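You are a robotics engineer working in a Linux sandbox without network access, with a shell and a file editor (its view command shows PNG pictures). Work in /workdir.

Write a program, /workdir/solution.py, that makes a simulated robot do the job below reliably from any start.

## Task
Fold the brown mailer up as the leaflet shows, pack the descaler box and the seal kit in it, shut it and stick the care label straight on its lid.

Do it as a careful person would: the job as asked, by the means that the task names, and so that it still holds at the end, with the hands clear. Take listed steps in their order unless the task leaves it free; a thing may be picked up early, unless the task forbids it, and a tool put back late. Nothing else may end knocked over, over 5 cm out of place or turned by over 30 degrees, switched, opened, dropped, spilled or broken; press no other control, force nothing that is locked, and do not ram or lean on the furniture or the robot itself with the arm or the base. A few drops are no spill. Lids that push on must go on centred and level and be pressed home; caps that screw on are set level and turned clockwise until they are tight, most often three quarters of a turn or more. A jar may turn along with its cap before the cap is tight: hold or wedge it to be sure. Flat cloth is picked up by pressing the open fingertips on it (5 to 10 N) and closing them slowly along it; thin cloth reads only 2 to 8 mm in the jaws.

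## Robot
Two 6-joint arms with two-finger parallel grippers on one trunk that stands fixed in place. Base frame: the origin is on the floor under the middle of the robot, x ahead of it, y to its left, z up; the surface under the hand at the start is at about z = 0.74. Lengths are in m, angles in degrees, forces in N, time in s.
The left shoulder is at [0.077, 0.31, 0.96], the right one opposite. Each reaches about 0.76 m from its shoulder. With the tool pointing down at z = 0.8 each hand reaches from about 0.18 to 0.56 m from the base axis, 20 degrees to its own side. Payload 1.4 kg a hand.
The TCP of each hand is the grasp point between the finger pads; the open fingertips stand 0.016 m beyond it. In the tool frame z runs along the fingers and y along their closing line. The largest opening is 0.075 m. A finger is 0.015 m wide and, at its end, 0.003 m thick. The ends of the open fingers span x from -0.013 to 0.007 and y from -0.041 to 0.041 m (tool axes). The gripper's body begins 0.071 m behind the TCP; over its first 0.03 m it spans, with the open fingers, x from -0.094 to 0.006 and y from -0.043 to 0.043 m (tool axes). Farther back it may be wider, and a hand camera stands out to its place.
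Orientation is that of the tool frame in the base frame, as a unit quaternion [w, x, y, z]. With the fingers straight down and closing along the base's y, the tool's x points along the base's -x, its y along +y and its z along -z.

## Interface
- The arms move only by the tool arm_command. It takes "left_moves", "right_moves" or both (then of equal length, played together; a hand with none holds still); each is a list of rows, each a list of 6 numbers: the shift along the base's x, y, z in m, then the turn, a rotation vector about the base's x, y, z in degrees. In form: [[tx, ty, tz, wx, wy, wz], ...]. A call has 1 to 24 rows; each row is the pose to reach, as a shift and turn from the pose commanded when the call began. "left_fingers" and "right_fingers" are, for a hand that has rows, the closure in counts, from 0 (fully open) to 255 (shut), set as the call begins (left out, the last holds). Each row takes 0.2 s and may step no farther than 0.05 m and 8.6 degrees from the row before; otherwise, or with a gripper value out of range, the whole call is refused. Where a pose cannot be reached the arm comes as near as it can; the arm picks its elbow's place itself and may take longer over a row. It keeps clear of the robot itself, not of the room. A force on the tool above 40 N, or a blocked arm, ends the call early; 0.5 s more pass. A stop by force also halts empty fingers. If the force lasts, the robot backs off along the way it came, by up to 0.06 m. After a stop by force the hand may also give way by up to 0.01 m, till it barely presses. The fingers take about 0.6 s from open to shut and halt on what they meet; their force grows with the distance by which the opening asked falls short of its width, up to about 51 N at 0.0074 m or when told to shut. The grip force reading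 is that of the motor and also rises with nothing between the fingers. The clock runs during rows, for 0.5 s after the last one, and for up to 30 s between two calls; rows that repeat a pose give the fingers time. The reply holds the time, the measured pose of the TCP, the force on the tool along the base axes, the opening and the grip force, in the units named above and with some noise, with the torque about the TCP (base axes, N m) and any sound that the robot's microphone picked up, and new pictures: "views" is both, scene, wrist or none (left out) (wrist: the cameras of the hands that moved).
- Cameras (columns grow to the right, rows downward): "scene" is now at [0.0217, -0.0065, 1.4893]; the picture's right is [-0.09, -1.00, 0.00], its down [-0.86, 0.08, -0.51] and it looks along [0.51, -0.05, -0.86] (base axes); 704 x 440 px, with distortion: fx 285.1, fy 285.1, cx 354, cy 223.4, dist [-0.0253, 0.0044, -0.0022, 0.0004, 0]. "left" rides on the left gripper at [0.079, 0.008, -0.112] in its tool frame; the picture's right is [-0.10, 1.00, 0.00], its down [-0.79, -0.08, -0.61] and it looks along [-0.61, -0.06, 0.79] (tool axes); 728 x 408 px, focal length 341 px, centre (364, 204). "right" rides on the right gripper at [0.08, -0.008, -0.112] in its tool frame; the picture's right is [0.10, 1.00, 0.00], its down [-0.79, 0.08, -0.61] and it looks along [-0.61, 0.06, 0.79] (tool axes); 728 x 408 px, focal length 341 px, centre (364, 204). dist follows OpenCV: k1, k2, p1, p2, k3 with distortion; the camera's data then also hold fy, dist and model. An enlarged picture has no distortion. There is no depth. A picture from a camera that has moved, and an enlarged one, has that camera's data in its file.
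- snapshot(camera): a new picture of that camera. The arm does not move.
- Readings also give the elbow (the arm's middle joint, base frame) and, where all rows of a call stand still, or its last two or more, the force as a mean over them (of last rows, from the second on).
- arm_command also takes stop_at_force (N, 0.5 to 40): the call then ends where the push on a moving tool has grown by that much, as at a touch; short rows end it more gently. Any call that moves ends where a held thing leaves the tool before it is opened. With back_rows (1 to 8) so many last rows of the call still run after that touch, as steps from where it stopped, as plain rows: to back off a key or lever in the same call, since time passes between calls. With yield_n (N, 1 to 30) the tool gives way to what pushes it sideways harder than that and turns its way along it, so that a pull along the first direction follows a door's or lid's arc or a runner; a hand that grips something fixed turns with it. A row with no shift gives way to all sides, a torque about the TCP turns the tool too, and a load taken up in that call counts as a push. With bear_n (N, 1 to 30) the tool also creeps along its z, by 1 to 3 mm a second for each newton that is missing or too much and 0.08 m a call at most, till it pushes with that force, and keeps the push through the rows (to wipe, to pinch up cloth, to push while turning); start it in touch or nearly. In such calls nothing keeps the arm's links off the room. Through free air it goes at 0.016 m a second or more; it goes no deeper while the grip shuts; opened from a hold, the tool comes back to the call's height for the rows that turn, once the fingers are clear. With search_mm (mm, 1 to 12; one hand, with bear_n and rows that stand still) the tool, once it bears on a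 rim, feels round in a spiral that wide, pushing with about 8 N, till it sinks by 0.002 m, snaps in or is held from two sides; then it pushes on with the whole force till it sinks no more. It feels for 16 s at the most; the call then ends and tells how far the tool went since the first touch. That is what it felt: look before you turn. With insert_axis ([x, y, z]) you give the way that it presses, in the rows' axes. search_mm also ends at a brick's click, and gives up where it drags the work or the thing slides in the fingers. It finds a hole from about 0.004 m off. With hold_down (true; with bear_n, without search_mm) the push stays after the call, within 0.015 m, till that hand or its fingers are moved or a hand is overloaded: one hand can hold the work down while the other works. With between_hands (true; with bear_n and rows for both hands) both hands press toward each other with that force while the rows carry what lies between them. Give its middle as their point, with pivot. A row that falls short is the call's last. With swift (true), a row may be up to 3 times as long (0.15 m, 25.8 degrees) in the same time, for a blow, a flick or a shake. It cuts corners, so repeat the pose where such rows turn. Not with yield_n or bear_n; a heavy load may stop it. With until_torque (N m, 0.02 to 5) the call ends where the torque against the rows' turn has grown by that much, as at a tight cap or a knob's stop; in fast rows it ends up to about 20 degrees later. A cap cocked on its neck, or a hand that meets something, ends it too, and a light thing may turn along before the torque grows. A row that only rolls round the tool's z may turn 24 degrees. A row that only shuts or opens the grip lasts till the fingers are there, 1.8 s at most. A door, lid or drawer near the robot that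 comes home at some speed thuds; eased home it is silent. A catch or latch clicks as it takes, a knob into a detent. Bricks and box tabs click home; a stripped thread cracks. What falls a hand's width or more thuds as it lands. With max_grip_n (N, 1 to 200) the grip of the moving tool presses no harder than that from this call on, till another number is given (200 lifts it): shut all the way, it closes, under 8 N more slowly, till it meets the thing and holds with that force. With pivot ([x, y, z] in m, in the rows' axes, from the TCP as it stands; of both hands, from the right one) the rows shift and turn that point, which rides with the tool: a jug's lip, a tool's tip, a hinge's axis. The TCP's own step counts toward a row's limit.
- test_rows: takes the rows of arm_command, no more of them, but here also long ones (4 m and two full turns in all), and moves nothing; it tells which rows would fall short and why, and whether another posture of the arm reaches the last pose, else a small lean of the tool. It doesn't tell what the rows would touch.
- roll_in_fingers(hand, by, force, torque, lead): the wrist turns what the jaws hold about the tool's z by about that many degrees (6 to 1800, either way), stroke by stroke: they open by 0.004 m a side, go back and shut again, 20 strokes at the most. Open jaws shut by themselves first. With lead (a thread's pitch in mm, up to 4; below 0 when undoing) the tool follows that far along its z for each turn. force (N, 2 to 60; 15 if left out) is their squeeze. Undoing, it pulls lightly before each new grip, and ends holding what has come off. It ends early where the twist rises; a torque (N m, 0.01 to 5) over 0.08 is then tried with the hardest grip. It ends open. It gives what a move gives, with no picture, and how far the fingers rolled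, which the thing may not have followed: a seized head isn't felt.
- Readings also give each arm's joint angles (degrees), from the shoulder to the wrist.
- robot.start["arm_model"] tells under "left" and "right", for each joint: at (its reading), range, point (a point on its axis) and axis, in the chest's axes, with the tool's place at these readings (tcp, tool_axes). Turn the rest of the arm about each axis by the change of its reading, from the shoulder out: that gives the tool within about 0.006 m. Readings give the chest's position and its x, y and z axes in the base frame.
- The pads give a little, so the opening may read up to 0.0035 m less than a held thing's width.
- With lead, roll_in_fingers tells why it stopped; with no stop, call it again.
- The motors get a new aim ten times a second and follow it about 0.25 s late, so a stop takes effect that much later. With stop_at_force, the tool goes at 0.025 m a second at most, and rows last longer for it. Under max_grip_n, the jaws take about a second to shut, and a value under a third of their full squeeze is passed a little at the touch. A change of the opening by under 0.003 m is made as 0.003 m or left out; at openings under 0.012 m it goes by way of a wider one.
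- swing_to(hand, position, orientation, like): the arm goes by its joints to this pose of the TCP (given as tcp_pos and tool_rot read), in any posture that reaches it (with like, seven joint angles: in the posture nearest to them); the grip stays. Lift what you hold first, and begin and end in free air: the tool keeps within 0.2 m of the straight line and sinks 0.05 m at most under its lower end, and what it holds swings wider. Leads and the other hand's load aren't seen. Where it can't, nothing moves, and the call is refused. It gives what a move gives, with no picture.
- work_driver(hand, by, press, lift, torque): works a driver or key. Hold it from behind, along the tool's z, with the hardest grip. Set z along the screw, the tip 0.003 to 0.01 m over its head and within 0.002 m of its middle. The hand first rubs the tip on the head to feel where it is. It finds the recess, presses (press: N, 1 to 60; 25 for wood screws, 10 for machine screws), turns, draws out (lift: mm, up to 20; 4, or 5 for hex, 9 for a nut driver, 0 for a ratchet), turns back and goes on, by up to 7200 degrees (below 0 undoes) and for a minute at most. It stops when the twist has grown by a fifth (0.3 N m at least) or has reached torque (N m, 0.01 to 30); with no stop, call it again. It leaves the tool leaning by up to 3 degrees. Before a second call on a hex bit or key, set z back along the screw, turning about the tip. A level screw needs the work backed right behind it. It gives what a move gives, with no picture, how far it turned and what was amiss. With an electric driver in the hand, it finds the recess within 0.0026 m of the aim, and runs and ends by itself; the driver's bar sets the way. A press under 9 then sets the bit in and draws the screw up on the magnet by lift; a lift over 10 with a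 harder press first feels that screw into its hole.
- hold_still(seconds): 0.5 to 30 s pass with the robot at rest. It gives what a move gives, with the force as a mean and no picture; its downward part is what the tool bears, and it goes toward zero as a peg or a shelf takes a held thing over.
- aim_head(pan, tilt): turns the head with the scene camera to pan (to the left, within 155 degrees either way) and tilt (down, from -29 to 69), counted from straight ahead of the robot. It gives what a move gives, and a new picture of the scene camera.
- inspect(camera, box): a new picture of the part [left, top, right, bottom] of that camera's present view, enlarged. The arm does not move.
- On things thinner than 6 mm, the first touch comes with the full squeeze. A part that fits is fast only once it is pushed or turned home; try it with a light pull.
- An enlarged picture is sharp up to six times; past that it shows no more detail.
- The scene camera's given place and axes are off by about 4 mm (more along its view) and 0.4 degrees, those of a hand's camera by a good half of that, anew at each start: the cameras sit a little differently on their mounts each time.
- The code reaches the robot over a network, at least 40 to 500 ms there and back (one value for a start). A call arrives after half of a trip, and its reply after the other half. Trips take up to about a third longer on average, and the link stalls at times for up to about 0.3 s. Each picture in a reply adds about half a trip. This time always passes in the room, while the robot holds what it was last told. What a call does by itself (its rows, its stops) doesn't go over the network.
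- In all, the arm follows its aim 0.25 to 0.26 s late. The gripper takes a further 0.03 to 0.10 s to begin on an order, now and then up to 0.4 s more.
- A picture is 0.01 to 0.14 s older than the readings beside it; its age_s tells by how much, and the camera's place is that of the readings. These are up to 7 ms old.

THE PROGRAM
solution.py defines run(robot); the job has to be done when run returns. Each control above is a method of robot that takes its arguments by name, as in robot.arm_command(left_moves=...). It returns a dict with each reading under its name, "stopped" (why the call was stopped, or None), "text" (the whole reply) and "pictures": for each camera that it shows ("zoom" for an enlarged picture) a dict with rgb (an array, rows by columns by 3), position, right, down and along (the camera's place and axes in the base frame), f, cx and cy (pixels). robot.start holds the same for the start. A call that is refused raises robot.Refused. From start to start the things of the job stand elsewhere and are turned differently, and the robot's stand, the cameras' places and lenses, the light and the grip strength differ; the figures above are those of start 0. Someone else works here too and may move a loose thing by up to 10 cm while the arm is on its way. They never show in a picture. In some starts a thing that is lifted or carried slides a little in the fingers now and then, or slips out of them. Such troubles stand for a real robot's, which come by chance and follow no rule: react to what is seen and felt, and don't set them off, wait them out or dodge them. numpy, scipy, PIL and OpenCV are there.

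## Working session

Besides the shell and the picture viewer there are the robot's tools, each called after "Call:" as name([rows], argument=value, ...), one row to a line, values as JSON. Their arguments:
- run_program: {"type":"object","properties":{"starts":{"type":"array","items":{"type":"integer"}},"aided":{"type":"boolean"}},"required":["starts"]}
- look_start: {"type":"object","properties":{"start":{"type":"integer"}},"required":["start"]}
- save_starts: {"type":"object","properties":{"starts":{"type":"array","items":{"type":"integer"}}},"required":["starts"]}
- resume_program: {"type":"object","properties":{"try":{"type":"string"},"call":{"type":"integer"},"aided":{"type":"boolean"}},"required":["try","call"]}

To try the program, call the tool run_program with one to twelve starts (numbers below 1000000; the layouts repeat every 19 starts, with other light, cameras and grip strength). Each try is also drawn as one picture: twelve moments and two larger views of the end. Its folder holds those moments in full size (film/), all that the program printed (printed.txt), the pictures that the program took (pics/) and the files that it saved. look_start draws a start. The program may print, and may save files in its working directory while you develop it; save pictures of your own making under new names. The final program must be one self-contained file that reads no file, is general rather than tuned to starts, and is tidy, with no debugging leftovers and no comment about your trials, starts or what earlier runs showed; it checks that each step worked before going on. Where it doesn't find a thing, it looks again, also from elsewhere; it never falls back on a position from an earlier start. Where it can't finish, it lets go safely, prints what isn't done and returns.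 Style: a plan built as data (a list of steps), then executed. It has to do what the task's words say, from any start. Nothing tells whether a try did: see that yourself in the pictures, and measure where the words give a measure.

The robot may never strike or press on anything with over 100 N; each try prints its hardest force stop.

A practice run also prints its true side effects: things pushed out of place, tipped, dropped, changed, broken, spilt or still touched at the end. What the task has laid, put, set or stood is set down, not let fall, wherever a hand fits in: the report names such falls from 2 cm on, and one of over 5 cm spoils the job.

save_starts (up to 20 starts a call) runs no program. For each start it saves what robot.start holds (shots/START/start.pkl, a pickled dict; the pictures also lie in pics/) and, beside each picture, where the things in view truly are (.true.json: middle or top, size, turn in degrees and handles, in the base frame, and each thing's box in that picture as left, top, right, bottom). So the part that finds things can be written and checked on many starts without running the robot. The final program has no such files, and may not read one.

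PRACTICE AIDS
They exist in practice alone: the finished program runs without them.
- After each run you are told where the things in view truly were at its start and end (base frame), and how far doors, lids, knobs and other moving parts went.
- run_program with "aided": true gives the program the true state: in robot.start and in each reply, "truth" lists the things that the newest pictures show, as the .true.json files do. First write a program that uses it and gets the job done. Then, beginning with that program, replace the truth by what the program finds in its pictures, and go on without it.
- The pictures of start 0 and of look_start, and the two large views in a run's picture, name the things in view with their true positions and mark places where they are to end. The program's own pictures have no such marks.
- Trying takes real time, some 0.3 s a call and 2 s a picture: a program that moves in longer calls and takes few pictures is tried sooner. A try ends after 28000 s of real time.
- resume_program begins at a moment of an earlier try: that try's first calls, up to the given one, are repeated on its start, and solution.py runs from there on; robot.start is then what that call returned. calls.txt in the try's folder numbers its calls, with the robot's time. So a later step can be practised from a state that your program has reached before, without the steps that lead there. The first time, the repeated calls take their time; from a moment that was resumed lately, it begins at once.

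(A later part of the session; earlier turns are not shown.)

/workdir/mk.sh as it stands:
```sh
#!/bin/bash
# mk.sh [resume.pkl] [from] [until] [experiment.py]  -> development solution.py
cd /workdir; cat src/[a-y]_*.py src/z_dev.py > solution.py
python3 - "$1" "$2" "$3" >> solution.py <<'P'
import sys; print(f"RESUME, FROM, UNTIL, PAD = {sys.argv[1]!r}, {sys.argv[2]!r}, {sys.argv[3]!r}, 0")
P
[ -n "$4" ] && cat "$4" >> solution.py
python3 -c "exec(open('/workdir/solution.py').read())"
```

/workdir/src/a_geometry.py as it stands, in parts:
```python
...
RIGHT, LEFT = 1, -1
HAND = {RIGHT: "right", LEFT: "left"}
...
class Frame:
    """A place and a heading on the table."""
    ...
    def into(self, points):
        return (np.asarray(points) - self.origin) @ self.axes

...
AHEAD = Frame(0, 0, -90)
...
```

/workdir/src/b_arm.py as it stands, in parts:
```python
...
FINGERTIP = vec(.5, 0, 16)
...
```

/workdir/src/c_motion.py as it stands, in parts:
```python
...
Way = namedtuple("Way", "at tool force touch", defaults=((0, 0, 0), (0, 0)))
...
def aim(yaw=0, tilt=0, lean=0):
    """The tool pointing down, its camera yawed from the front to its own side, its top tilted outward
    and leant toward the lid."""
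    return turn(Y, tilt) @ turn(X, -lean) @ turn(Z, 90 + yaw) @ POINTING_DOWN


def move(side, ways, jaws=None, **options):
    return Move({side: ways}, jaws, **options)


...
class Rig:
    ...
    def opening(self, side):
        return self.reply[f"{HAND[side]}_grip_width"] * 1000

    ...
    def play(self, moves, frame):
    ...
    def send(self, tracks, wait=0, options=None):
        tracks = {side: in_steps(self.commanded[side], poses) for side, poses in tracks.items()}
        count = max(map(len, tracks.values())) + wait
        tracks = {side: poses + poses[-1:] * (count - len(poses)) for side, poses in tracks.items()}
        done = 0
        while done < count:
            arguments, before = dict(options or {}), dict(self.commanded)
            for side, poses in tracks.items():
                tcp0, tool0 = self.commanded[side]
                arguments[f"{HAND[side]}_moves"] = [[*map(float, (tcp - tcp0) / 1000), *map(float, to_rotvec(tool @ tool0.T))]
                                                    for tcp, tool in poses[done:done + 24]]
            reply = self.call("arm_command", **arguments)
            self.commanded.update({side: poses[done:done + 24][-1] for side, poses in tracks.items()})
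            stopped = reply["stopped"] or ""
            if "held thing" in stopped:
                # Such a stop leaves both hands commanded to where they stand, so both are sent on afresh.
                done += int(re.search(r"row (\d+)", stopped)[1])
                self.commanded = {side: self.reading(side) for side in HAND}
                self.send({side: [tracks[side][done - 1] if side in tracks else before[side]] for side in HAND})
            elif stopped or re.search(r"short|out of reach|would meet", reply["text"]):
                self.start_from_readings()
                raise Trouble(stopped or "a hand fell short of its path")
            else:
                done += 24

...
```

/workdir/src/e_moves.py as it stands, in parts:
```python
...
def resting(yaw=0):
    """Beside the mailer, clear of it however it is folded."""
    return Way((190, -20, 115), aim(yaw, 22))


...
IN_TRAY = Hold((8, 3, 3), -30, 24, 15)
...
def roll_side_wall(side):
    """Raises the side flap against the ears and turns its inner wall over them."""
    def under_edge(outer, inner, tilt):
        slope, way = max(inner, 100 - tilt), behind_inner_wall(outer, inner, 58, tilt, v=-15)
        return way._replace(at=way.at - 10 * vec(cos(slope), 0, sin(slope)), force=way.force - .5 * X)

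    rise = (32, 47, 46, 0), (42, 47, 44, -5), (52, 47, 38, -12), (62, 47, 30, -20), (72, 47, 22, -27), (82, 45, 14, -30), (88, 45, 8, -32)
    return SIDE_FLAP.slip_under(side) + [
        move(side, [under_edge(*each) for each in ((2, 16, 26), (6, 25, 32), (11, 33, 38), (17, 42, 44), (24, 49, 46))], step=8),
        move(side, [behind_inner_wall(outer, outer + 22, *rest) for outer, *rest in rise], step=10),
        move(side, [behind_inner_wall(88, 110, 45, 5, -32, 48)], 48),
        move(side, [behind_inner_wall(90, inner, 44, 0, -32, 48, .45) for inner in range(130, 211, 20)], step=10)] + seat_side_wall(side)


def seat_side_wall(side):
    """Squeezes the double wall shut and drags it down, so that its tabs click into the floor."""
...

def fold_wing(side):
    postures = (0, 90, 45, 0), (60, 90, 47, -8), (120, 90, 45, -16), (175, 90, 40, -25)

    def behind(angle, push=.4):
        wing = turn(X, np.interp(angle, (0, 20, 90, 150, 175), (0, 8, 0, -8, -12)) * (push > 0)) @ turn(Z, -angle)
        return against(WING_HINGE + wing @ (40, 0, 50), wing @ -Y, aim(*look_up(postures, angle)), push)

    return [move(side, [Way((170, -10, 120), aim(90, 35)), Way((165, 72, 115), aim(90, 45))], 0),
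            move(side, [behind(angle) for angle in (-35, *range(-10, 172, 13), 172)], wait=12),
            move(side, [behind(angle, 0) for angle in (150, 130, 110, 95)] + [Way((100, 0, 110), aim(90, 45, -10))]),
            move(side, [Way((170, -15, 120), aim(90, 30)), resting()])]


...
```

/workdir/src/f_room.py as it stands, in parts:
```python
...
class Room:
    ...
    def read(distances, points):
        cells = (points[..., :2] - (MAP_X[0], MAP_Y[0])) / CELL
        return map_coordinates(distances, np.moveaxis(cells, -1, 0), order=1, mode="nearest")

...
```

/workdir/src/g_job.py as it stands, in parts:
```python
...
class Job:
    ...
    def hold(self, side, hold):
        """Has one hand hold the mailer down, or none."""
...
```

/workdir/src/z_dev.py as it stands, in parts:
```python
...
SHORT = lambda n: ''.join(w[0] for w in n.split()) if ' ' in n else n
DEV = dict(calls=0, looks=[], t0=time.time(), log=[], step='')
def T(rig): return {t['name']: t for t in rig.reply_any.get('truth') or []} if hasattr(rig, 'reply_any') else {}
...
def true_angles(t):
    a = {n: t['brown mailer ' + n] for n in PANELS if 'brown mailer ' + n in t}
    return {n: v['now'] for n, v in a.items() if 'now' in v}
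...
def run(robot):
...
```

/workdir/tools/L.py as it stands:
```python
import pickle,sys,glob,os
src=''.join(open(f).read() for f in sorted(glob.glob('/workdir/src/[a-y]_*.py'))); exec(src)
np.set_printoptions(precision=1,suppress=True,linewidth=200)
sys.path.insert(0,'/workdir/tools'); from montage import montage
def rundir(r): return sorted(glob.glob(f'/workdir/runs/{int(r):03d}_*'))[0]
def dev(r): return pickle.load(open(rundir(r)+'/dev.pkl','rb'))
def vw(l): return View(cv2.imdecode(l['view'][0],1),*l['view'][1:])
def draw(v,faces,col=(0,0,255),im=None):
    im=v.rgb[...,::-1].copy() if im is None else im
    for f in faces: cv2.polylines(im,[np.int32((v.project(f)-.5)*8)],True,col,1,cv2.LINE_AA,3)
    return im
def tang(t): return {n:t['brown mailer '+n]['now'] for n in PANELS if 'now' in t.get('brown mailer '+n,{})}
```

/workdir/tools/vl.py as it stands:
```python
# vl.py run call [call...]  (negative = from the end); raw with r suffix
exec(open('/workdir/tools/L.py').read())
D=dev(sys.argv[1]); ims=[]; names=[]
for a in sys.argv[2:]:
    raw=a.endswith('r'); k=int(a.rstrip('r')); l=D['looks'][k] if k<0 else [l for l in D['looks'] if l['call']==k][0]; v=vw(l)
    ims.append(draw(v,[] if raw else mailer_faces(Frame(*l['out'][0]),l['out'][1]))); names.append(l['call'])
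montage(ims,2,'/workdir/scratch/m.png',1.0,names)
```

Call:
run_program(starts=[0,3,5,9], aided=true)

```text
start 0: the program ran to its end; ended at 983 s after 357 calls; force stops 0; side effects: none; picture: runs/070_start0/film.png
truly, at the start (base frame, m): brown mailer middle [0.326, -0.061, 0.741], turned -56.0 degrees; descaler box middle [0.409, 0.203, 0.757], turned -75.0 degrees; brown mailer inside top [0.329, -0.058, 0.742], turned -56.0 degrees; seal kit middle [0.489, 0.228, 0.757], turned -70.0 degrees; care label middle [0.295, -0.404, 0.815], turned -91.0 degrees; brown mailer front wall middle [0.264, -0.102, 0.741], turned to 0.0 degrees (shut 90.0, open 0.0); brown mailer right front ear middle [0.32, -0.183, 0.741], turned to -0.0 degrees (shut 90.0, open 0.0); brown mailer right outer wall middle [0.387, -0.152, 0.741], turned to -0.0 degrees (shut 90.0, open 0.0); brown mailer right wall top middle [0.405, -0.178, 0.741], turned to -0.0 degrees (shut 90.0, open 0.0); brown mailer right inner wall middle [0.422, -0.203, 0.741], turned to -0.0 degrees (shut 90.0, open 0.0); brown mailer right back ear middle [0.441, -0.101, 0.741], turned to 0.0 degrees (shut 90.0, open 0.0); brown mailer back wall middle [0.388, -0.019, 0.741], turned to -0.0 degrees (shut 90.0, open 0.0); brown mailer left front ear middle [0.21, -0.02, 0.741], turned to -0.0 degrees (shut 90.0, open 0.0); brown mailer left outer wall middle [0.264, 0.03, 0.741], turned to -0.0 degrees (shut 90.0, open 0.0); brown mailer left back ear middle [0.331, 0.062, 0.741], turned to 0.0 degrees (shut 90.0, open 0.0); brown mailer left wall top middle [0.247, 0.056, 0.741], turned to -0.0 degrees (shut 90.0, open 0.0)
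truly, at the end (base frame, m): brown mailer middle [0.317, -0.077, 0.741], turned -51.0 degrees; descaler box middle [0.411, 0.204, 0.757], turned -74.0 degrees; brown mailer inside top [0.321, -0.074, 0.742], turned -51.0 degrees; seal kit middle [0.491, 0.23, 0.757], turned -69.0 degrees; care label middle [0.295, -0.404, 0.815], turned -91.0 degrees; brown mailer right front ear middle [0.347, -0.154, 0.768], turned to 89.7 degrees (shut 90.0, open 0.0); brown mailer right wall top middle [0.367, -0.138, 0.799], turned to 90.3 degrees (shut 90.0, open 0.0); brown mailer right outer wall middle [0.369, -0.14, 0.77], turned to 89.6 degrees (shut 90.0, open 0.0); brown mailer right inner wall middle [0.365, -0.136, 0.771], turned to 89.0 degrees (shut 90.0, open 0.0); brown mailer right back ear middle [0.387, -0.122, 0.768], turned to 90.0 degrees (shut 90.0, open 0.0); brown mailer right lid wing middle [0.407, -0.125, 0.844], turned to -7.9 degrees (shut 90.0, open 0.0); brown mailer front wall middle [0.282, -0.106, 0.77], turned to 90.8 degrees (shut 90.0, open 0.0); brown mailer left wall top middle [0.243, 0.015, 0.787], turned to 38.5 degrees (shut 90.0, open 0.0); brown mailer back wall middle [0.353, -0.048, 0.77], turned to 91.3 degrees (shut 90.0, open 0.0); brown mailer left lid wing middle [0.282, 0.014, 0.842], turned to 18.3 degrees (shut 90.0, open 0.0); brown mailer lid middle [0.346, -0.054, 0.843], turned to 8.8 degrees (shut 90.0, open 0.0)
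truly, parts that move: brown mailer front wall turns from 90 (shut) to 0 (open) degrees: 0 at the start, 0 to 157.1 on the way, 90.8 at the end; brown mailer right front ear turns from 90 (shut) to 0 (open) degrees: -0 at the start, -43.3 to 167.3 on the way, 89.7 at the end; brown mailer right outer wall turns from 90 (shut) to 0 (open) degrees: -0 at the start, -0.3 to 90.5 on the way, 89.6 at the end; brown mailer right wall top turns from 90 (shut) to 0 (open) degrees: -0 at the start, -0 to 100.3 on the way, 90.3 at the end; brown mailer right inner wall turns from 90 (shut) to 0 (open) degrees: -0 at the start, -0 to 109.2 on the way, 89 at the end; brown mailer right back ear turns from 90 (shut) to 0 (open) degrees: 0 at the start, -15.2 to 168.4 on the way, 90 at the end; brown mailer back wall turns from 90 (shut) to 0 (open) degrees: -0 at the start, -0 to 148.2 on the way, 91.3 at the end; brown mailer left front ear turns from 90 (shut) to 0 (open) degrees: -0 at the start, -43.3 to 171.8 on the way, 98.4 at the end
he lid  #222 [368.2 -56.  -87.5] e[ 0.2  8.  -0.5] s0.63 riw=20/13 liw=16/11
  #231 [368.4 -56.6 -87.3] e[ 0.4  7.4 -0.3] s0.59 bw=33/34 rlw=18/28 liw=16/11

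[11] fold up the back wall  #235 [367.9 -55.9 -87.4] e[-0.1  7.1 -0.4] s0.73 rlw=18/28 liw=16/11
  #241 [367.8 -55.8 -87.5] e[-0.2  8.2 -0.5] s0.76 bw=87/87 lid=2/nan rbe=-3/nan rlw=28/28 riw=20/13 lbe=-0/-3 liw=16/11

[12] straighten the right lid wing  #250 [368.4 -55.9 -87.6] e[ 0.4  8.1 -0.6] s0.72 bw=87/87 lid=0/nan rlw=-9/-8 riw=20/13 liw=16/11

[13] fold up the front wall  #261 [369.3 -56.  -87.3] e[ 0.3  8.  -0.3] s0.75 fw=94/93 rfe=-21/nan riw=20/13 lfe=-23/-20 liw=16/11

[14] fold in the right back ear  #271 [369.5 -56.2 -87.4] e[ 0.5  7.8 -0.4] s0.74 bw=75/75 rbe=95/nan riw=20/13 liw=16/11

[15] fold in the right front ear  #278 [369.4 -56.1 -87.4] e[ 0.4  7.9 -0.4] s0.59 fw=82/89 rfe=95/nan riw=20/13 liw=16/11

[16] fold in the left back ear  #281 [369.2 -56.1 -87.3] e[ 0.2  7.9 -0.3] s0.59 fw=82/89 riw=20/13 liw=16/11
  #291 [368.8 -56.  -87.3] e[ 0.8  8.  -0.3] s0.59 fw=82/89 bw=74/nan riw=20/13 lbe=91/nan liw=16/11

[17] fold in the left front ear  #298 [368.6 -56.  -87.3] e[ 0.6  8.  -0.3] s0.61 fw=84/88 riw=20/13 lfe=95/nan liw=16/11

[18] set the back wall upright  #303 [368.4 -56.  -87.3] e[ 0.4  8.  -0.3] s0.60 bw=87/88 lid=1/nan riw=20/13 liw=16/11

[19] roll the left side wall  #306 [369.2 -55.2 -87.6] e[ 0.2  7.8 -0.6] s0.36 fw=84/92 liw=16/11
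  #322 [370.2 -56.4 -87.8] e[ 0.2  6.6 -0.8] s0.49 fw=84/92 bw=85/85 lfe=95/90 low=86/87 lwt=90/45 liw=91/85

[20] roll the right side wall  #325 [370.8 -56.2 -88. ] e[-0.2  7.8  0. ] s0.51 fw=84/92 lfe=95/90 low=86/51 lwt=90/38 liw=91/80
   ! 337 heard: click
  #341 [369.8 -55.6 -88.3] e[-1.2  7.4 -0.3] s0.57 fw=84/91 bw=86/86 rfe=95/89 rbe=95/89 row=89/90 rwt=90/88 riw=89/91 lfe=95/103 lbe=91/102 low=86/50 liw=91/82

[21] fold in the left lid wing  #344 [370.2 -55.1 -88.2] e[-1.8  7.9 -0.2] s0.33 fw=84/91 rfe=95/90 rbe=95/90 lwt=90/36 liw=91/69
  #350 [348.5 -53.4 -69.6] e[ 2.5  4.6 -0.6] s0.39 fw=84/91 bw=86/91 lid=14/5 rfe=95/89 rbe=95/89 llw=-2/2 lwt=90/36
  #356 [307.9 -44.3 -38.6] e[-9.1 32.7 12.4] s0.21 fw=84/91 bw=86/91 lid=66/9 rfe=95/90 rbe=95/90 llw=54/18 lwt=90/38
   ! 357 left hand out of reach, approached as far as the arm can: row 11 (row 11: the arm would meet the robot's body; short by 0.009 m and 5.0 degrees)

 TROUBLE in [21] fold in the left lid wing: a hand fell short of its path calls 357 real 502 sim 983.3 clicks 1

start 3: the program ran to its end; ended at 134 s after 60 calls; force stops 0; side effects: none; picture: runs/070_start3/film.png
truly, at the start (base frame, m): brown mailer middle [0.454, -0.038, 0.741], turned -109.0 degrees; descaler box middle [0.484, 0.392, 0.757], turned -164.0 degrees; brown mailer inside top [0.458, -0.039, 0.742], turned -109.0 degrees; seal kit middle [0.51, 0.312, 0.757], turned -159.0 degrees; care label middle [0.539, -0.341, 0.815], turned -83.0 degrees; brown mailer right front ear middle [0.353, -0.106, 0.741], turned to -0.0 degrees (shut 90.0, open 0.0); brown mailer right wall top middle [0.408, -0.171, 0.741], turned to -0.0 degrees (shut 90.0, open 0.0); brown mailer right outer wall middle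 [0.418, -0.141, 0.741], turned to -0.0 degrees (shut 90.0, open 0.0); brown mailer right inner wall middle [0.398, -0.2, 0.741], turned to -0.0 degrees (shut 90.0, open 0.0); brown mailer front wall middle [0.383, -0.013, 0.741], turned to 0.0 degrees (shut 90.0, open 0.0); brown mailer right back ear middle [0.491, -0.154, 0.741], turned to 0.0 degrees (shut 90.0, open 0.0); brown mailer left front ear middle [0.417, 0.079, 0.741], turned to -0.0 degrees (shut 90.0, open 0.0); brown mailer back wall middle [0.525, -0.062, 0.741], turned to -0.0 degrees (shut 90.0, open 0.0); brown mailer left outer wall middle [0.49, 0.066, 0.741], turned to -0.0 degrees (shut 90.0, open 0.0); brown mailer left wall top middle [0.5, 0.096, 0.741], turned to -0.0 degrees (shut 90.0, open 0.0); brown mailer left inner wall middle [0.51, 0.125, 0.741], turned to -0.0 degrees (shut 90.0, open 0.0)
truly, at the end (base frame, m): brown mailer middle [0.399, 0.008, 0.741], turned -95.0 degrees; descaler box middle [0.484, 0.392, 0.757], turned -164.0 degrees; brown mailer inside top [0.403, 0.008, 0.742], turned -95.0 degrees; seal kit middle [0.51, 0.312, 0.757], turned -159.0 degrees; care label middle [0.539, -0.341, 0.815], turned -83.0 degrees; care set board middle [0.497, 0.352, 0.744], turned -162.0 degrees; brown mailer left inner wall middle [0.413, 0.179, 0.741], turned to -0.0 degrees (shut 90.0, open 0.0); brown mailer right inner wall middle [0.385, -0.163, 0.741], turned to 0.0 degrees (shut 90.0, open 0.0); label feeder middle [0.598, -0.334, 0.777], turned -83.0 degrees; brown mailer left wall top middle [0.411, 0.149, 0.741], turned to 0.2 degrees (shut 90.0, open 0.0); trim ring middle [0.631, 0.47, 0.758], turned -90.0 degrees; trim ring middle [0.631, 0.54, 0.758], turned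 -90.0 degrees; brown mailer right wall top middle [0.387, -0.133, 0.741], turned to 0.1 degrees (shut 90.0, open 0.0); brown mailer left front ear middle [0.334, 0.112, 0.741], turned to 0.0 degrees (shut 90.0, open 0.0); brown mailer left outer wall middle [0.408, 0.118, 0.741], turned to -0.0 degrees (shut 90.0, open 0.0); brown mailer right outer wall middle [0.39, -0.102, 0.741], turned to -0.0 degrees (shut 90.0, open 0.0)
truly, parts that move: brown mailer right front ear turns from 90 (shut) to 0 (open) degrees: -0 at the start, -0 to -0 on the way, 0 at the end; brown mailer right wall top turns from 90 (shut) to 0 (open) degrees: -0 at the start, -0 to 0.1 on the way, 0.1 at the end; brown mailer right outer wall turns from 90 (shut) to 0 (open) degrees: -0 at the start, -0 to -0 on the way, -0 at the end; brown mailer right inner wall turns from 90 (shut) to 0 (open) degrees: -0 at the start, -0 to -0 on the way, 0 at the end; brown mailer front wall turns from 90 (shut) to 0 (open) degrees: 0 at the start, 0 to 0 on the way, 0 at the end; brown mailer right back ear turns from 90 (shut) to 0 (open) degrees: 0 at the start, 0 to 0 on the way, 0 at the end; brown mailer left front ear turns from 90 (shut) to 0 (open) degrees: -0 at the start, -0 to -0 on the way, 0 at the end; brown mailer back wall turns from 90 (shut) to 0 (open) degrees: -0 at the start, -0 to -0 on the way, -0 at the end

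[0] find the blank  #5 [ 455.6  -39.3 -109. ] e[ 1.6 -1.3 -0. ] s0.66 

[1] true up the scene camera  #10 [ 452.8  -38.9 -109.3] e[-1.2 -0.9 -0.3] s0.94 

[2] measure the arms roughly cal 7.2>0.1 cal 5.4>0.2 cal 1.6>0.6 cal 2.2>0.5  #21 [ 452.8  -38.8 -109.3] e[-1.2 -0.8 -0.3] s0.94 
 cal 10.6>5.5 cal 9.4>0.5 cal 3.3>0.6 cal 2.5>0.7  #32 [ 452.8  -38.9 -109.3] e[-1.2 -0.9 -0.3] s0.94 

[3] slide the blank to where both hands reach it  goal [399.   9. -93.] [48.3 20.9 31.3] [16.7 22.8 39.4 17.4] [ 69.4  51.8  22.5 118.8] 0.46 now 79.46
  #41 [402.3   4.6 -96.6] e[-0.7 -1.4 -0.6] s0.80 
  #50 [398.3   6.5 -94.9] e[-0.7 -1.5  0.1] s0.80 
  #54 [398.4   6.5  85.1] e[  -0.6   -1.5 -179.9] s0.46 
  #57 [398.    7.1  85.1] e[  -1.    -0.9 -179.9] s0.46 
  #60 [397.9   6.3  85.1] e[  -1.1   -1.7 -179.9] s0.47 

 TROUBLE in [3] slide the blank to where both hands reach it: the blank is not to be seen calls 60 real 74 sim 132.7 clicks 0

start 5: the program ran to its end; ended at 645 s after 262 calls; force stops 0; side effects: cs box is still touched; picture: runs/070_start5/film.png
truly, at the start (base frame, m): brown mailer middle [0.375, 0.059, 0.741], turned -96.0 degrees; descaler box middle [0.374, 0.29, 0.759], turned -8.0 degrees; brown mailer inside top [0.379, 0.058, 0.742], turned -96.0 degrees; seal kit middle [0.382, 0.373, 0.758], turned -3.0 degrees; care label middle [0.474, -0.271, 0.815], turned -115.0 degrees; brown mailer right front ear middle [0.292, -0.03, 0.741], turned to -0.0 degrees (shut 90.0, open 0.0); brown mailer right outer wall middle [0.363, -0.05, 0.741], turned to -0.0 degrees (shut 90.0, open 0.0); brown mailer right wall top middle [0.36, -0.082, 0.741], turned to 0.0 degrees (shut 90.0, open 0.0); brown mailer right inner wall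 middle [0.356, -0.112, 0.741], turned to 0.0 degrees (shut 90.0, open 0.0); brown mailer front wall middle [0.301, 0.067, 0.741], turned to 0.0 degrees (shut 90.0, open 0.0); brown mailer right back ear middle [0.437, -0.047, 0.741], turned to -0.0 degrees (shut 90.0, open 0.0); care set board middle [0.378, 0.331, 0.745], turned -6.0 degrees; brown mailer left front ear middle [0.314, 0.165, 0.741], turned to -0.0 degrees (shut 90.0, open 0.0); brown mailer left inner wall middle [0.395, 0.23, 0.741], turned to -0.1 degrees (shut 90.0, open 0.0); brown mailer left wall top middle [0.391, 0.199, 0.741], turned to -0.1 degrees (shut 90.0, open 0.0); brown mailer left outer wall middle [0.388, 0.168, 0.741], turned to 0.1 degrees (shut 90.0, open 0.0)
truly, at the end (base frame, m): brown mailer middle [0.387, -0.034, 0.741], turned -87.0 degrees; descaler box middle [0.357, 0.182, 0.759], turned -15.0 degrees; brown mailer inside top [0.391, -0.033, 0.742], turned -87.0 degrees; seal kit middle [0.382, 0.266, 0.758], turned -11.0 degrees; care label middle [0.474, -0.271, 0.815], turned -115.0 degrees; brown mailer right outer wall middle [0.392, -0.143, 0.741], turned to 0.1 degrees (shut 90.0, open 0.0); brown mailer right back ear middle [0.465, -0.128, 0.741], turned to 0.1 degrees (shut 90.0, open 0.0); brown mailer back wall middle [0.462, -0.03, 0.741], turned to 0.1 degrees (shut 90.0, open 0.0); brown mailer right wall top middle [0.394, -0.175, 0.741], turned to 0.2 degrees (shut 90.0, open 0.0); brown mailer right front ear middle [0.319, -0.135, 0.741], turned to 0.0 degrees (shut 90.0, open 0.0); brown mailer front wall middle [0.312, -0.037, 0.741], turned to 0.0 degrees (shut 90.0, open 0.0); brown mailer right inner wall middle [0.395, -0.205, 0.741],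 turned to -0.0 degrees (shut 90.0, open 0.0); brown mailer left inner wall middle [0.379, 0.138, 0.741], turned to -0.1 degrees (shut 90.0, open 0.0); brown mailer right lid wing middle [0.541, -0.12, 0.741], turned to 0.0 degrees (shut 90.0, open 0.0); brown mailer left wall top middle [0.38, 0.108, 0.741], turned to -0.1 degrees (shut 90.0, open 0.0); care set board middle [0.37, 0.228, 0.745], turned -15.0 degrees
truly, parts that move: brown mailer right front ear turns from 90 (shut) to 0 (open) degrees: -0 at the start, -0 to -0 on the way, 0 at the end; brown mailer right outer wall turns from 90 (shut) to 0 (open) degrees: -0 at the start, -0 to 0.1 on the way, 0.1 at the end; brown mailer right wall top turns from 90 (shut) to 0 (open) degrees: 0 at the start, 0 to 0.2 on the way, 0.2 at the end; brown mailer right inner wall turns from 90 (shut) to 0 (open) degrees: 0 at the start, 0 to 0 on the way, -0 at the end; brown mailer front wall turns from 90 (shut) to 0 (open) degrees: 0 at the start, 0 to 0 on the way, 0 at the end; brown mailer right back ear turns from 90 (shut) to 0 (open) degrees: -0 at the start, -0 to 0.1 on the way, 0.1 at the end; brown mailer left front ear turns from 90 (shut) to 0 (open) degrees: -0 at the start, -0 to -0 on the way, -0 at the end; brown mailer left inner wall turns from 90 (shut) to 0 (open) degrees: -0.1 at the start, -0.1 to 0.1 on the way, -0.1 at the end
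  #8 [380.2  51.8 -96. ] e[ 5.2 -7.2  0. ] s0.87 

[1] true up the scene camera  #13 [376.   58.9 -96.2] e[ 1.  -0.1 -0.2] s0.93 

[2] measure the arms roughly cal 12.3>0.1 cal 7.4>0.2 cal 1.3>0.3 cal 1.3>0.8  #24 [376.   58.9 -96.2] e[ 1.  -0.1 -0.2] s0.93 
 cal 2.8>0.1 cal 4.7>0.3 cal 1.4>0.5 cal 1.4>0.5  #35 [376.   58.9 -96.2] e[ 1.  -0.1 -0.2] s0.93 

[3] slide the blank to where both hands reach it  goal [381.  26. -90.] [ 20.4 107.   43.2] [ 5.5  7.5 19.7  1.3] [64.9 37.8  6.8 51.2] 2.35 now 9.19
  #44 [376.6  37.2 -90.1] e[ 0.6  0.2 -0.1] s0.94 
  #53 [379.3  30.6 -89.4] e[0.3 0.6 0.6] s0.95 
  #57 [379.2  30.6 -89.4] e[0.2 0.6 0.6] s0.94 
  goal [375.   0. -90.] [ 30.4 101.   37.2] [ 19.9   1.5  11.1 -10.6] [78.7 31.8  4.8 61.2] 5.41 now 8.55
  #66 [377.4  10.3 -89. ] e[ 0.4  0.3 -0. ] s0.95 
  #75 [376.1   5.6 -89.1] e[ 1.1  0.6 -0.1] s0.95 
  #79 [376.1   5.7 -89.1] e[ 1.1  0.7 -0.1] s0.95 
  goal [377. -20. -90.] [ 26.4 103.   39.2] [ 21.9   3.5   7.2 -23.5] [84.6 33.8  0.8 62.4] 8.95 now 11.82
  #88 [378.  -11.8 -88.7] e[1.  0.2 0.3] s0.95 
  #92 [378.  -11.8 -88.7] e[1.  0.2 0.3] s0.95 
  goal [389. -39. -89.] [ 29.1 113.6  52.1] [ 13.4  14.8   0.  -30.3] [80.7 43.8  3.8 57.9] 10.56 now 14.12
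  #101 [387.1 -30.4 -87. ] e[1.1 0.6 0. ] s0.96 
  #110 [387.3 -31.7 -86.9] e[1.3 0.3 0.1] s0.95 
  #119 [387.3 -31.8 -87. ] e[1.3 0.2 0. ] s0.96 
  #128 [387.4 -31.9 -87. ] e[1.4 0.1 0. ] s0.96 
  #137 [387.4 -32.2 -87. ] e[1.4 0.8 0. ] s0.96 
  #146 [387.5 -33.1 -87. ] e[ 0.5 -0.1  0. ] s0.96 
  #155 [387.5 -33.1 -87. ] e[0.5 0.9 0. ] s0.96 
  #164 [387.6 -33.3 -87. ] e[0.6 0.7 0. ] s0.96 
  #173 [387.7 -33.3 -87. ] e[0.7 0.7 0. ] s0.96 
  #182 [387.7 -33.3 -87. ] e[0.7 0.7 0. ] s0.95 
  #186 [387.6 -33.3 -87. ] e[0.6 0.7 0. ] s0.96 

[4] measure the arms cal 1.4>0.6 cal 1.6>0.8 cal 1.0>0.7 cal 2.3>1.4 cal 1.6>0.8 cal 1.0>0.3 cal 1.7>0.9 cal 1.5>0.9  #206 [387.6 -33.3 -87. ] e[0.6 0.7 0. ] s0.96 
 cal 0.5>0.3 cal 1.8>0.8 cal 0.9>0.6 cal 1.8>1.3 cal 2.0>1.1 cal 2.7>1.3 cal 1.3>0.8 cal 1.5>0.9  #228 [387.6 -33.3 -87. ] e[0.6 0.7 0. ] s0.96 

[5] bring the hands to the blank
[6] pry up the left side flap  #232 [387.6 -33.4 -87. ] e[0.6 0.6 0. ] s0.81 
  #242 [387.7 -33.2 -87. ] e[0.7 0.8 0. ] s0.77 liw=0/-0
  #252 [387.7 -33.1 -87. ] e[0.7 0.9 0. ] s0.77 liw=-0/-0
  #262 [387.8 -33.  -87. ] e[0.8 1.  0. ] s0.77 liw=-0/-0

 TROUBLE in [6] pry up the left side flap: the left inner wall does not stay where it was folded calls 262 real 341 sim 644.2 clicks 0

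start 9: the program ran to its end; ended at 26 s after 19 calls; force stops 0; side effects: none; picture: runs/070_start9/film.png
truly, at the start (base frame, m): brown mailer middle [0.472, -0.019, 0.741], turned 130.0 degrees; descaler box middle [0.483, 0.251, 0.757], turned 53.0 degrees; brown mailer inside top [0.469, -0.022, 0.742], turned 130.0 degrees; seal kit middle [0.414, 0.298, 0.757], turned 58.0 degrees; care label middle [0.521, -0.323, 0.815], turned -98.0 degrees; brown mailer right inner wall middle [0.361, 0.112, 0.741], turned to -0.0 degrees (shut 90.0, open 0.0); brown mailer right wall top middle [0.381, 0.089, 0.741], turned to -0.0 degrees (shut 90.0, open 0.0); brown mailer right outer wall middle [0.401, 0.065, 0.741], turned to -0.0 degrees (shut 90.0, open 0.0); care set board middle [0.449, 0.274, 0.744], turned 56.0 degrees; brown mailer right front ear middle [0.465, 0.103, 0.741], turned to -0.0 degrees (shut 90.0, open 0.0); brown mailer right back ear middle [0.353, 0.009, 0.741], turned to 0.0 degrees (shut 90.0, open 0.0); brown mailer tuck flap middle [0.304, -0.161, 0.741], turned to -0.0 degrees (shut 90.0, open 0.0); brown mailer lid middle [0.358, -0.115, 0.741], turned to -0.0 degrees (shut 90.0, open 0.0); brown mailer right lid wing middle [0.298, -0.044, 0.741], turned to 0.0 degrees (shut 90.0, open 0.0); brown mailer left lid wing middle [0.419, -0.187, 0.741], turned to 0.0 degrees (shut 90.0, open 0.0); brown mailer back wall middle [0.415, -0.068, 0.741], turned to -0.0 degrees (shut 90.0, open 0.0)
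truly, at the end (base frame, m): brown mailer middle [0.472, -0.019, 0.741], turned 130.0 degrees; descaler box middle [0.483, 0.251, 0.757], turned 53.0 degrees; brown mailer inside top [0.469, -0.022, 0.742], turned 130.0 degrees; seal kit middle [0.414, 0.298, 0.757], turned 58.0 degrees; care label middle [0.521, -0.323, 0.815], turned -98.0 degrees; care set board middle [0.449, 0.274, 0.744], turned 56.0 degrees; trim ring middle [0.581, 0.49, 0.758], turned -90.0 degrees; trim ring middle [0.581, 0.42, 0.758], turned -90.0 degrees; brown mailer tuck flap middle [0.304, -0.161, 0.741], turned to -0.0 degrees (shut 90.0, open 0.0); brown mailer left lid wing middle [0.419, -0.187, 0.741], turned to 0.0 degrees (shut 90.0, open 0.0); label feeder middle [0.58, -0.331, 0.777], turned -98.0 degrees; panel dial rack middle [0.621, 0.455, 0.749], turned -90.0 degrees; panel dial middle [0.629, 0.49, 0.756], turned -90.0 degrees; panel dial middle [0.629, 0.42, 0.756], turned -90.0 degrees; brown mailer lid middle [0.358, -0.115, 0.741], turned to -0.0 degrees (shut 90.0, open 0.0); brown mailer right inner wall middle [0.361, 0.112, 0.741], turned to -0.0 degrees (shut 90.0, open 0.0)
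truly, parts that move: brown mailer right inner wall turns from 90 (shut) to 0 (open) degrees: -0 at the start, -0 to -0 on the way, -0 at the end; brown mailer right wall top turns from 90 (shut) to 0 (open) degrees: -0 at the start, -0 to -0 on the way, -0 at the end; brown mailer right outer wall turns from 90 (shut) to 0 (open) degrees: -0 at the start, -0 to -0 on the way, -0 at the end; brown mailer right front ear turns from 90 (shut) to 0 (open) degrees: -0 at the start, -0 to -0 on the way, -0 at the end; brown mailer right back ear turns from 90 (shut) to 0 (open) degrees: 0 at the start, 0 to 0 on the way, 0 at the end; brown mailer tuck flap turns from 90 (shut) to 0 (open) degrees: -0 at the start, -0 to -0 on the way, -0 at the end; brown mailer lid turns from 90 (shut) to 0 (open) degrees: -0 at the start, -0 to -0 on the way, -0 at the end; brown mailer right lid wing turns from 90 (shut) to 0 (open) degrees: 0 at the start, 0 to 0 on the way, 0 at the end

[0] find the blank  #5 [285.7 -15.1 -70.3] e[-186.3    3.9  159.7] s0.05 
  #8 [473.  -10.2 130.2] e[1.  8.8 0.2] s0.75 

[1] true up the scene camera  #13 [284.1 -17.7 -70.8] e[-187.9    1.3  159.2] s0.06 
  #16 [283.  -16.9 -70.9] e[-189.     2.1  159.1] s0.06 
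  #19 [354.9 -73.3  36.1] e[-117.1  -54.3  -93.9] s0.07 

 TROUBLE in [1] true up the scene camera: the blank is not to be seen calls 19 real 22 sim 24.3 clicks 0
```

```bash
cd /workdir && sed -i 's|def rundir(r): .*|def rundir(r):\n    n,_,s=str(r).partition("."); return sorted(glob.glob(f"/workdir/runs/{int(n):03d}_start"+(s or "*")))[0]|' tools/L.py && cat > tools/lg.py <<'E'
# lg.py run[.start] from to : per-call log with the true angles that changed
exec(open('/workdir/tools/L.py').read())
D=dev(sys.argv[1]); a,b=int(sys.argv[2]),int(sys.argv[3]); said={}; SHORT=lambda n:''.join(w[0] for w in n.split()) if ' ' in n else n
looks=D['looks']; prev=None
for n,step,name,k,r,meas,goal in D['log']:
    t={x['name']:x for x in r.get('truth') or []}; ta=tang(t); ch={q:v for q,v in ta.items() if abs(v-said.get(q,0))>1.9}; said.update(ch)
    f=[Frame(*l['out'][0]) for l in looks if l['call']<=n]; m=t.get('brown mailer')
    if a<=n<=b and name=='arm_command':
        f=f[-1] if f else AHEAD; o=f'#{n}'
        for s in HAND:
            if prev is None or np.abs(goal[s][0]-prev[s][0]).max()>.01 or f'{HAND[s]}_fingers' in k:
                p=meas[s][0]+meas[s][1]@FINGERTIP; g=goal[s][0]+goal[s][1]@FINGERTIP
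                o+=f" {HAND[s][0]}{f.into(p).round().astype(int)}e{((p-g)@f.axes).round().astype(int)}w{r[HAND[s]+'_grip_width']*1000:.0f}"
        o+=' '+' '.join(f'{SHORT(q)}={v:.0f}' for q,v in ch.items())
        if m:
            key=(*m['centre'],m['yaw'],m['tilt'])
            if key!=said.get('m'): o+=f" @{np.array(m['centre'])*1000-(0,0,741)} {m['yaw']} t{m['tilt']}"; said['m']=key
        print(re.sub(' +',' ',o))
    prev=goal
E
python3 tools/lg.py 70.0 304 322; echo; python3 tools/lg.py 69 243 261;  python3 tools/vl.py 70.0 303r 322r
```

```text
#304 r[190 -19 114]e[ 0 1 -1]w0 @[368. -64. 0.] -87.0 t0
#305 r[10 7 5]e[2 4 2]w0 fw=92 bw=85 @[369. -63. 0.] -87.0 t0
#307 l[-214 -18 79]e[ 0 -2 -1]w0 
#308 l[-214 -18 12]e[ 0 -3 0]w0 
#309 l[-200 -14 4]e[-3 1 0]w0 
#310 l[-171 -17 59]e[-1 -2 -1]w0 low=17 lwt=14 liw=24
#311 l[-71 -5 104]e[-1 -1 -1]w0 low=85 lwt=11 liw=19
#312 l[-94 -5 102]e[-1 -1 0]w48 low=88
#313 l[-64 -3 41]e[0 1 2]w48 low=91 lwt=62 liw=60
#314 l[-68 -1 31]e[-1 3 4]w29 lfe=104 liw=83 @[370. -63. 0.] -87.0 t0
#315 l[-71 -2 19]e[0 2 4]w22 lfe=97 lwt=60 liw=100
#316 l[-80 -3 17]e[-1 1 -1]w5 lfe=90 lbe=90 lwt=63 liw=117
#317 l[-80 -3 17]e[-1 1 -1]w6 
#318 l[-79 -5 13]e[-1 -1 1]w6 
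#319 l[-80 -3 15]e[-1 1 1]w6 
#320 l[-79 -4 14]e[-1 0 0]w26 lwt=57 liw=110
#321 l[-190 -22 113]e[ 0 -2 -2]w26 low=87 lwt=45 liw=86

#243 r[190 -20 115]e[0 0 0]w0 @[ 371. -121. 0.] -95.0 t0
#244 r[11 3 3]e[3 0 0]w0 rfe=100
#246 l[-215 -15 79]e[-1 0 -1]w0 fw=91
#247 l[-214 -16 12]e[ 0 -1 0]w0 
#248 l[-199 -15 2]e[-1 0 -2]w0 @[ 372. -122. 0.] -95.0 t0
#249 l[-169 -16 58]e[ 1 -1 -2]w0 low=17 lwt=16 liw=23
#250 l[-70 -3 104]e[0 1 0]w0 low=85 lwt=13 liw=18
#251 l[-93 -4 101]e[ 0 0 -2]w48 low=88
#252 l[-64 -2 40]e[0 2 1]w48 low=90 lwt=94 liw=26
#253 l[-66 0 33]e[1 4 6]w32 lbe=92 lwt=102 liw=35
#254 l[-72 0 21]e[-1 4 6]w22 liw=56
#255 l[-79 0 22]e[-1 4 4]w6 lfe=89 lbe=89 lwt=69 liw=111 @[ 372. -122. 0.] -96.0 t0
#256 l[-79 -1 22]e[-1 3 4]w6 
#257 l[-79 -2 11]e[-1 2 -1]w6 lwt=91 liw=90
#258 l[-79 -1 13]e[-1 3 -1]w6 
#259 l[-80 -3 12]e[-2 2 -2]w25 
#260 l[-191 -19 115]e[-1 1 0]w25 
```

View /workdir/scratch/m.png

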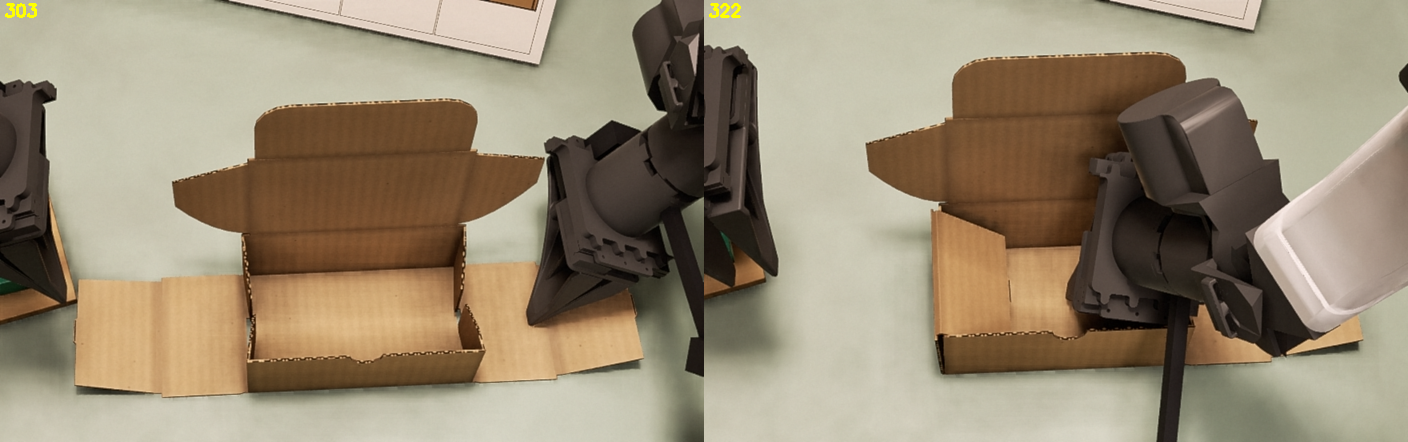

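```bash
cd /workdir && python3 - <<'E'
p='/workdir/src/e_moves.py'; s=open(p).read()
a=s.index('step=10)] + seat_side_wall(side)'); b=s.index('def fold_wing')
s=s[:a]+'''step=10)] + squeeze_side_wall(side)


def around_side_wall(z, push=0, jaws=0):
    return Way((83 if jaws else 78.1, -4, z), aim(0, 0, -32), -push * Z, (0, -jaws / 2))


def squeeze_side_wall(side):
    return [move(side, [around_side_wall(27, jaws=32)], 32),
            move(side, [around_side_wall(20, jaws=24), around_side_wall(15, jaws=24)], 24),
            move(side, [around_side_wall(18)], 0, wait=3, grip=200)]


def drag_side_wall(side, grip):
    """Drags the squeezed double wall down, so that its tab clicks into the floor."""
    push = 1.6 * grip
    return [move(side, [around_side_wall(18)], 0, wait=4, grip=grip),
            move(side, [around_side_wall(17, push / 2), around_side_wall(15, push), around_side_wall(12, push)], step=2, wait=2),
            move(side, [around_side_wall(14)])]


def leave_side_wall(side):
    return [move(side, [around_side_wall(14)], 26, wait=1, grip=200),
            move(side, [100, Way((170, -25, 110), aim(0, 15, -20)), resting()])]


'''+s[b:]
open(p,'w').write(s)
E
cat > exp/n1.py <<'E'
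def ang(job,tag=''):
    t=T(job.rig); print(' #',DEV['calls'],tag,' '.join(f'{SHORT(n)}={v:.0f}' for n,v in true_angles(t).items() if re.search(KEYS,n)),'w',round(job.rig.opening(-1),1),round(job.rig.opening(1),1),job.rig.reply['left_grasp_force'])
KEYS='left (outer|wall|inner)|back wall'
def experiment(job):
    job.hold(RIGHT,IN_TRAY); job.rig.play(roll_side_wall(LEFT),job.frame); ang(job,'pinch')
    for g in (10,15,22):
        for m in drag_side_wall(LEFT,g): job.rig.play([m],job.frame); ang(job,g)
        if job.rig.clicks: break
    job.rig.play(leave_side_wall(LEFT),job.frame); ang(job,'left')
E
ls runs/070_start0/s18*; ./mk.sh 070_start0/s18_303.pkl "" "" exp/n1.py
```

```text
runs/070_start0/s18_303.pkl
```

Call:
resume_program(try="070_start0", call=303, aided=true)

```text
start 0: the program ran to its end; ended at 885 s after 18 calls; force stops 0; side effects: cs box is still touched; cs box right front ear is still touched; cs box lid is still touched; picture: runs/071_start0/film.png
truly, at the start (base frame, m): brown mailer middle [0.326, -0.061, 0.741], turned -56.0 degrees; descaler box middle [0.409, 0.203, 0.757], turned -75.0 degrees; brown mailer inside top [0.329, -0.058, 0.742], turned -56.0 degrees; seal kit middle [0.489, 0.228, 0.757], turned -70.0 degrees; care label middle [0.295, -0.404, 0.815], turned -91.0 degrees; brown mailer front wall middle [0.264, -0.102, 0.741], turned to 0.0 degrees (shut 90.0, open 0.0); brown mailer right front ear middle [0.32, -0.183, 0.741], turned to -0.0 degrees (shut 90.0, open 0.0); brown mailer right outer wall middle [0.387, -0.152, 0.741], turned to -0.0 degrees (shut 90.0, open 0.0); brown mailer right wall top middle [0.405, -0.178, 0.741], turned to -0.0 degrees (shut 90.0, open 0.0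); brown mailer right inner wall middle [0.422, -0.203, 0.741], turned to -0.0 degrees (shut 90.0, open 0.0); brown mailer right back ear middle [0.441, -0.101, 0.741], turned to 0.0 degrees (shut 90.0, open 0.0); brown mailer back wall middle [0.388, -0.019, 0.741], turned to -0.0 degrees (shut 90.0, open 0.0); brown mailer left front ear middle [0.21, -0.02, 0.741], turned to -0.0 degrees (shut 90.0, open 0.0); brown mailer left outer wall middle [0.264, 0.03, 0.741], turned to -0.0 degrees (shut 90.0, open 0.0); brown mailer left back ear middle [0.331, 0.062, 0.741], turned to 0.0 degrees (shut 90.0, open 0.0); brown mailer left wall top middle [0.247, 0.056, 0.741], turned to -0.0 degrees (shut 90.0, open 0.0)
truly, at the end (base frame, m): brown mailer middle [0.37, -0.063, 0.741], turned -87.0 degrees; descaler box middle [0.411, 0.204, 0.757], turned -74.0 degrees; brown mailer inside top [0.374, -0.063, 0.742], turned -87.0 degrees; seal kit middle [0.491, 0.23, 0.757], turned -69.0 degrees; care label middle [0.295, -0.404, 0.815], turned -91.0 degrees; brown mailer front wall middle [0.323, -0.066, 0.77], turned to 88.4 degrees (shut 90.0, open 0.0); brown mailer back wall middle [0.417, -0.061, 0.77], turned to 86.9 degrees (shut 90.0, open 0.0); brown mailer right back ear middle [0.402, -0.138, 0.769], turned to 97.3 degrees (shut 90.0, open 0.0); brown mailer right front ear middle [0.347, -0.147, 0.769], turned to 79.3 degrees (shut 90.0, open 0.0); brown mailer left inner wall middle [0.366, 0.012, 0.771], turned to 86.9 degrees (shut 90.0, open 0.0); brown mailer left outer wall middle [0.365, 0.018, 0.77], turned to 89.5 degrees (shut 90.0, open 0.0); brown mailer left front ear middle [0.339, 0.014, 0.769], turned to 89.4 degrees (shut 90.0, open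 0.0); brown mailer left back ear middle [0.393, 0.017, 0.769], turned to 89.4 degrees (shut 90.0, open 0.0); brown mailer right outer wall middle [0.375, -0.173, 0.741], turned to 0.2 degrees (shut 90.0, open 0.0); brown mailer left wall top middle [0.366, 0.015, 0.799], turned to 92.4 degrees (shut 90.0, open 0.0); brown mailer lid middle [0.421, -0.061, 0.844], turned to -0.1 degrees (shut 90.0, open 0.0)
truly, parts that move: brown mailer front wall turns from 90 (shut) to 0 (open) degrees: 0 at the start, 0 to 157.1 on the way, 88.4 at the end; brown mailer right front ear turns from 90 (shut) to 0 (open) degrees: -0 at the start, -43.3 to 167.3 on the way, 79.3 at the end; brown mailer right outer wall turns from 90 (shut) to 0 (open) degrees: -0 at the start, -0.3 to 0.8 on the way, 0.2 at the end; brown mailer right wall top turns from 90 (shut) to 0 (open) degrees: -0 at the start, -0 to 16.2 on the way, 3.3 at the end; brown mailer right inner wall turns from 90 (shut) to 0 (open) degrees: -0 at the start, -0 to 32.5 on the way, 12.9 at the end; brown mailer right back ear turns from 90 (shut) to 0 (open) degrees: 0 at the start, -15.2 to 168.4 on the way, 97.3 at the end; brown mailer back wall turns from 90 (shut) to 0 (open) degrees: -0 at the start, -0 to 148.2 on the way, 86.9 at the end; brown mailer left front ear turns from 90 (shut) to 0 (open) degrees: -0 at the start, -43.3 to 171.8 on the way, 89.4 at the end
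  #306 [368.6 -55.8 -87.4] e[ 0.6  8.2 -0.4] s0.27 fw=84/90 rfe=95/82 liw=16/11
 # 316 pinch bw=85 low=90 lwt=71 liw=109 w 5.4 0.0 50.7
 # 317 10 bw=85 low=90 lwt=71 liw=109 w 6.1 0.0 13.3
   ! 318 heard: click
 # 318 10 bw=87 low=90 lwt=94 liw=87 w 6.2 0.0 9.5
 # 319 10 bw=87 low=90 lwt=94 liw=87 w 6.2 0.0 9.4
 # 321 left bw=87 low=90 lwt=92 liw=87 w 26.2 0.0 0.1

 DONE calls 321 real 340 sim 884.6 clicks 1
```

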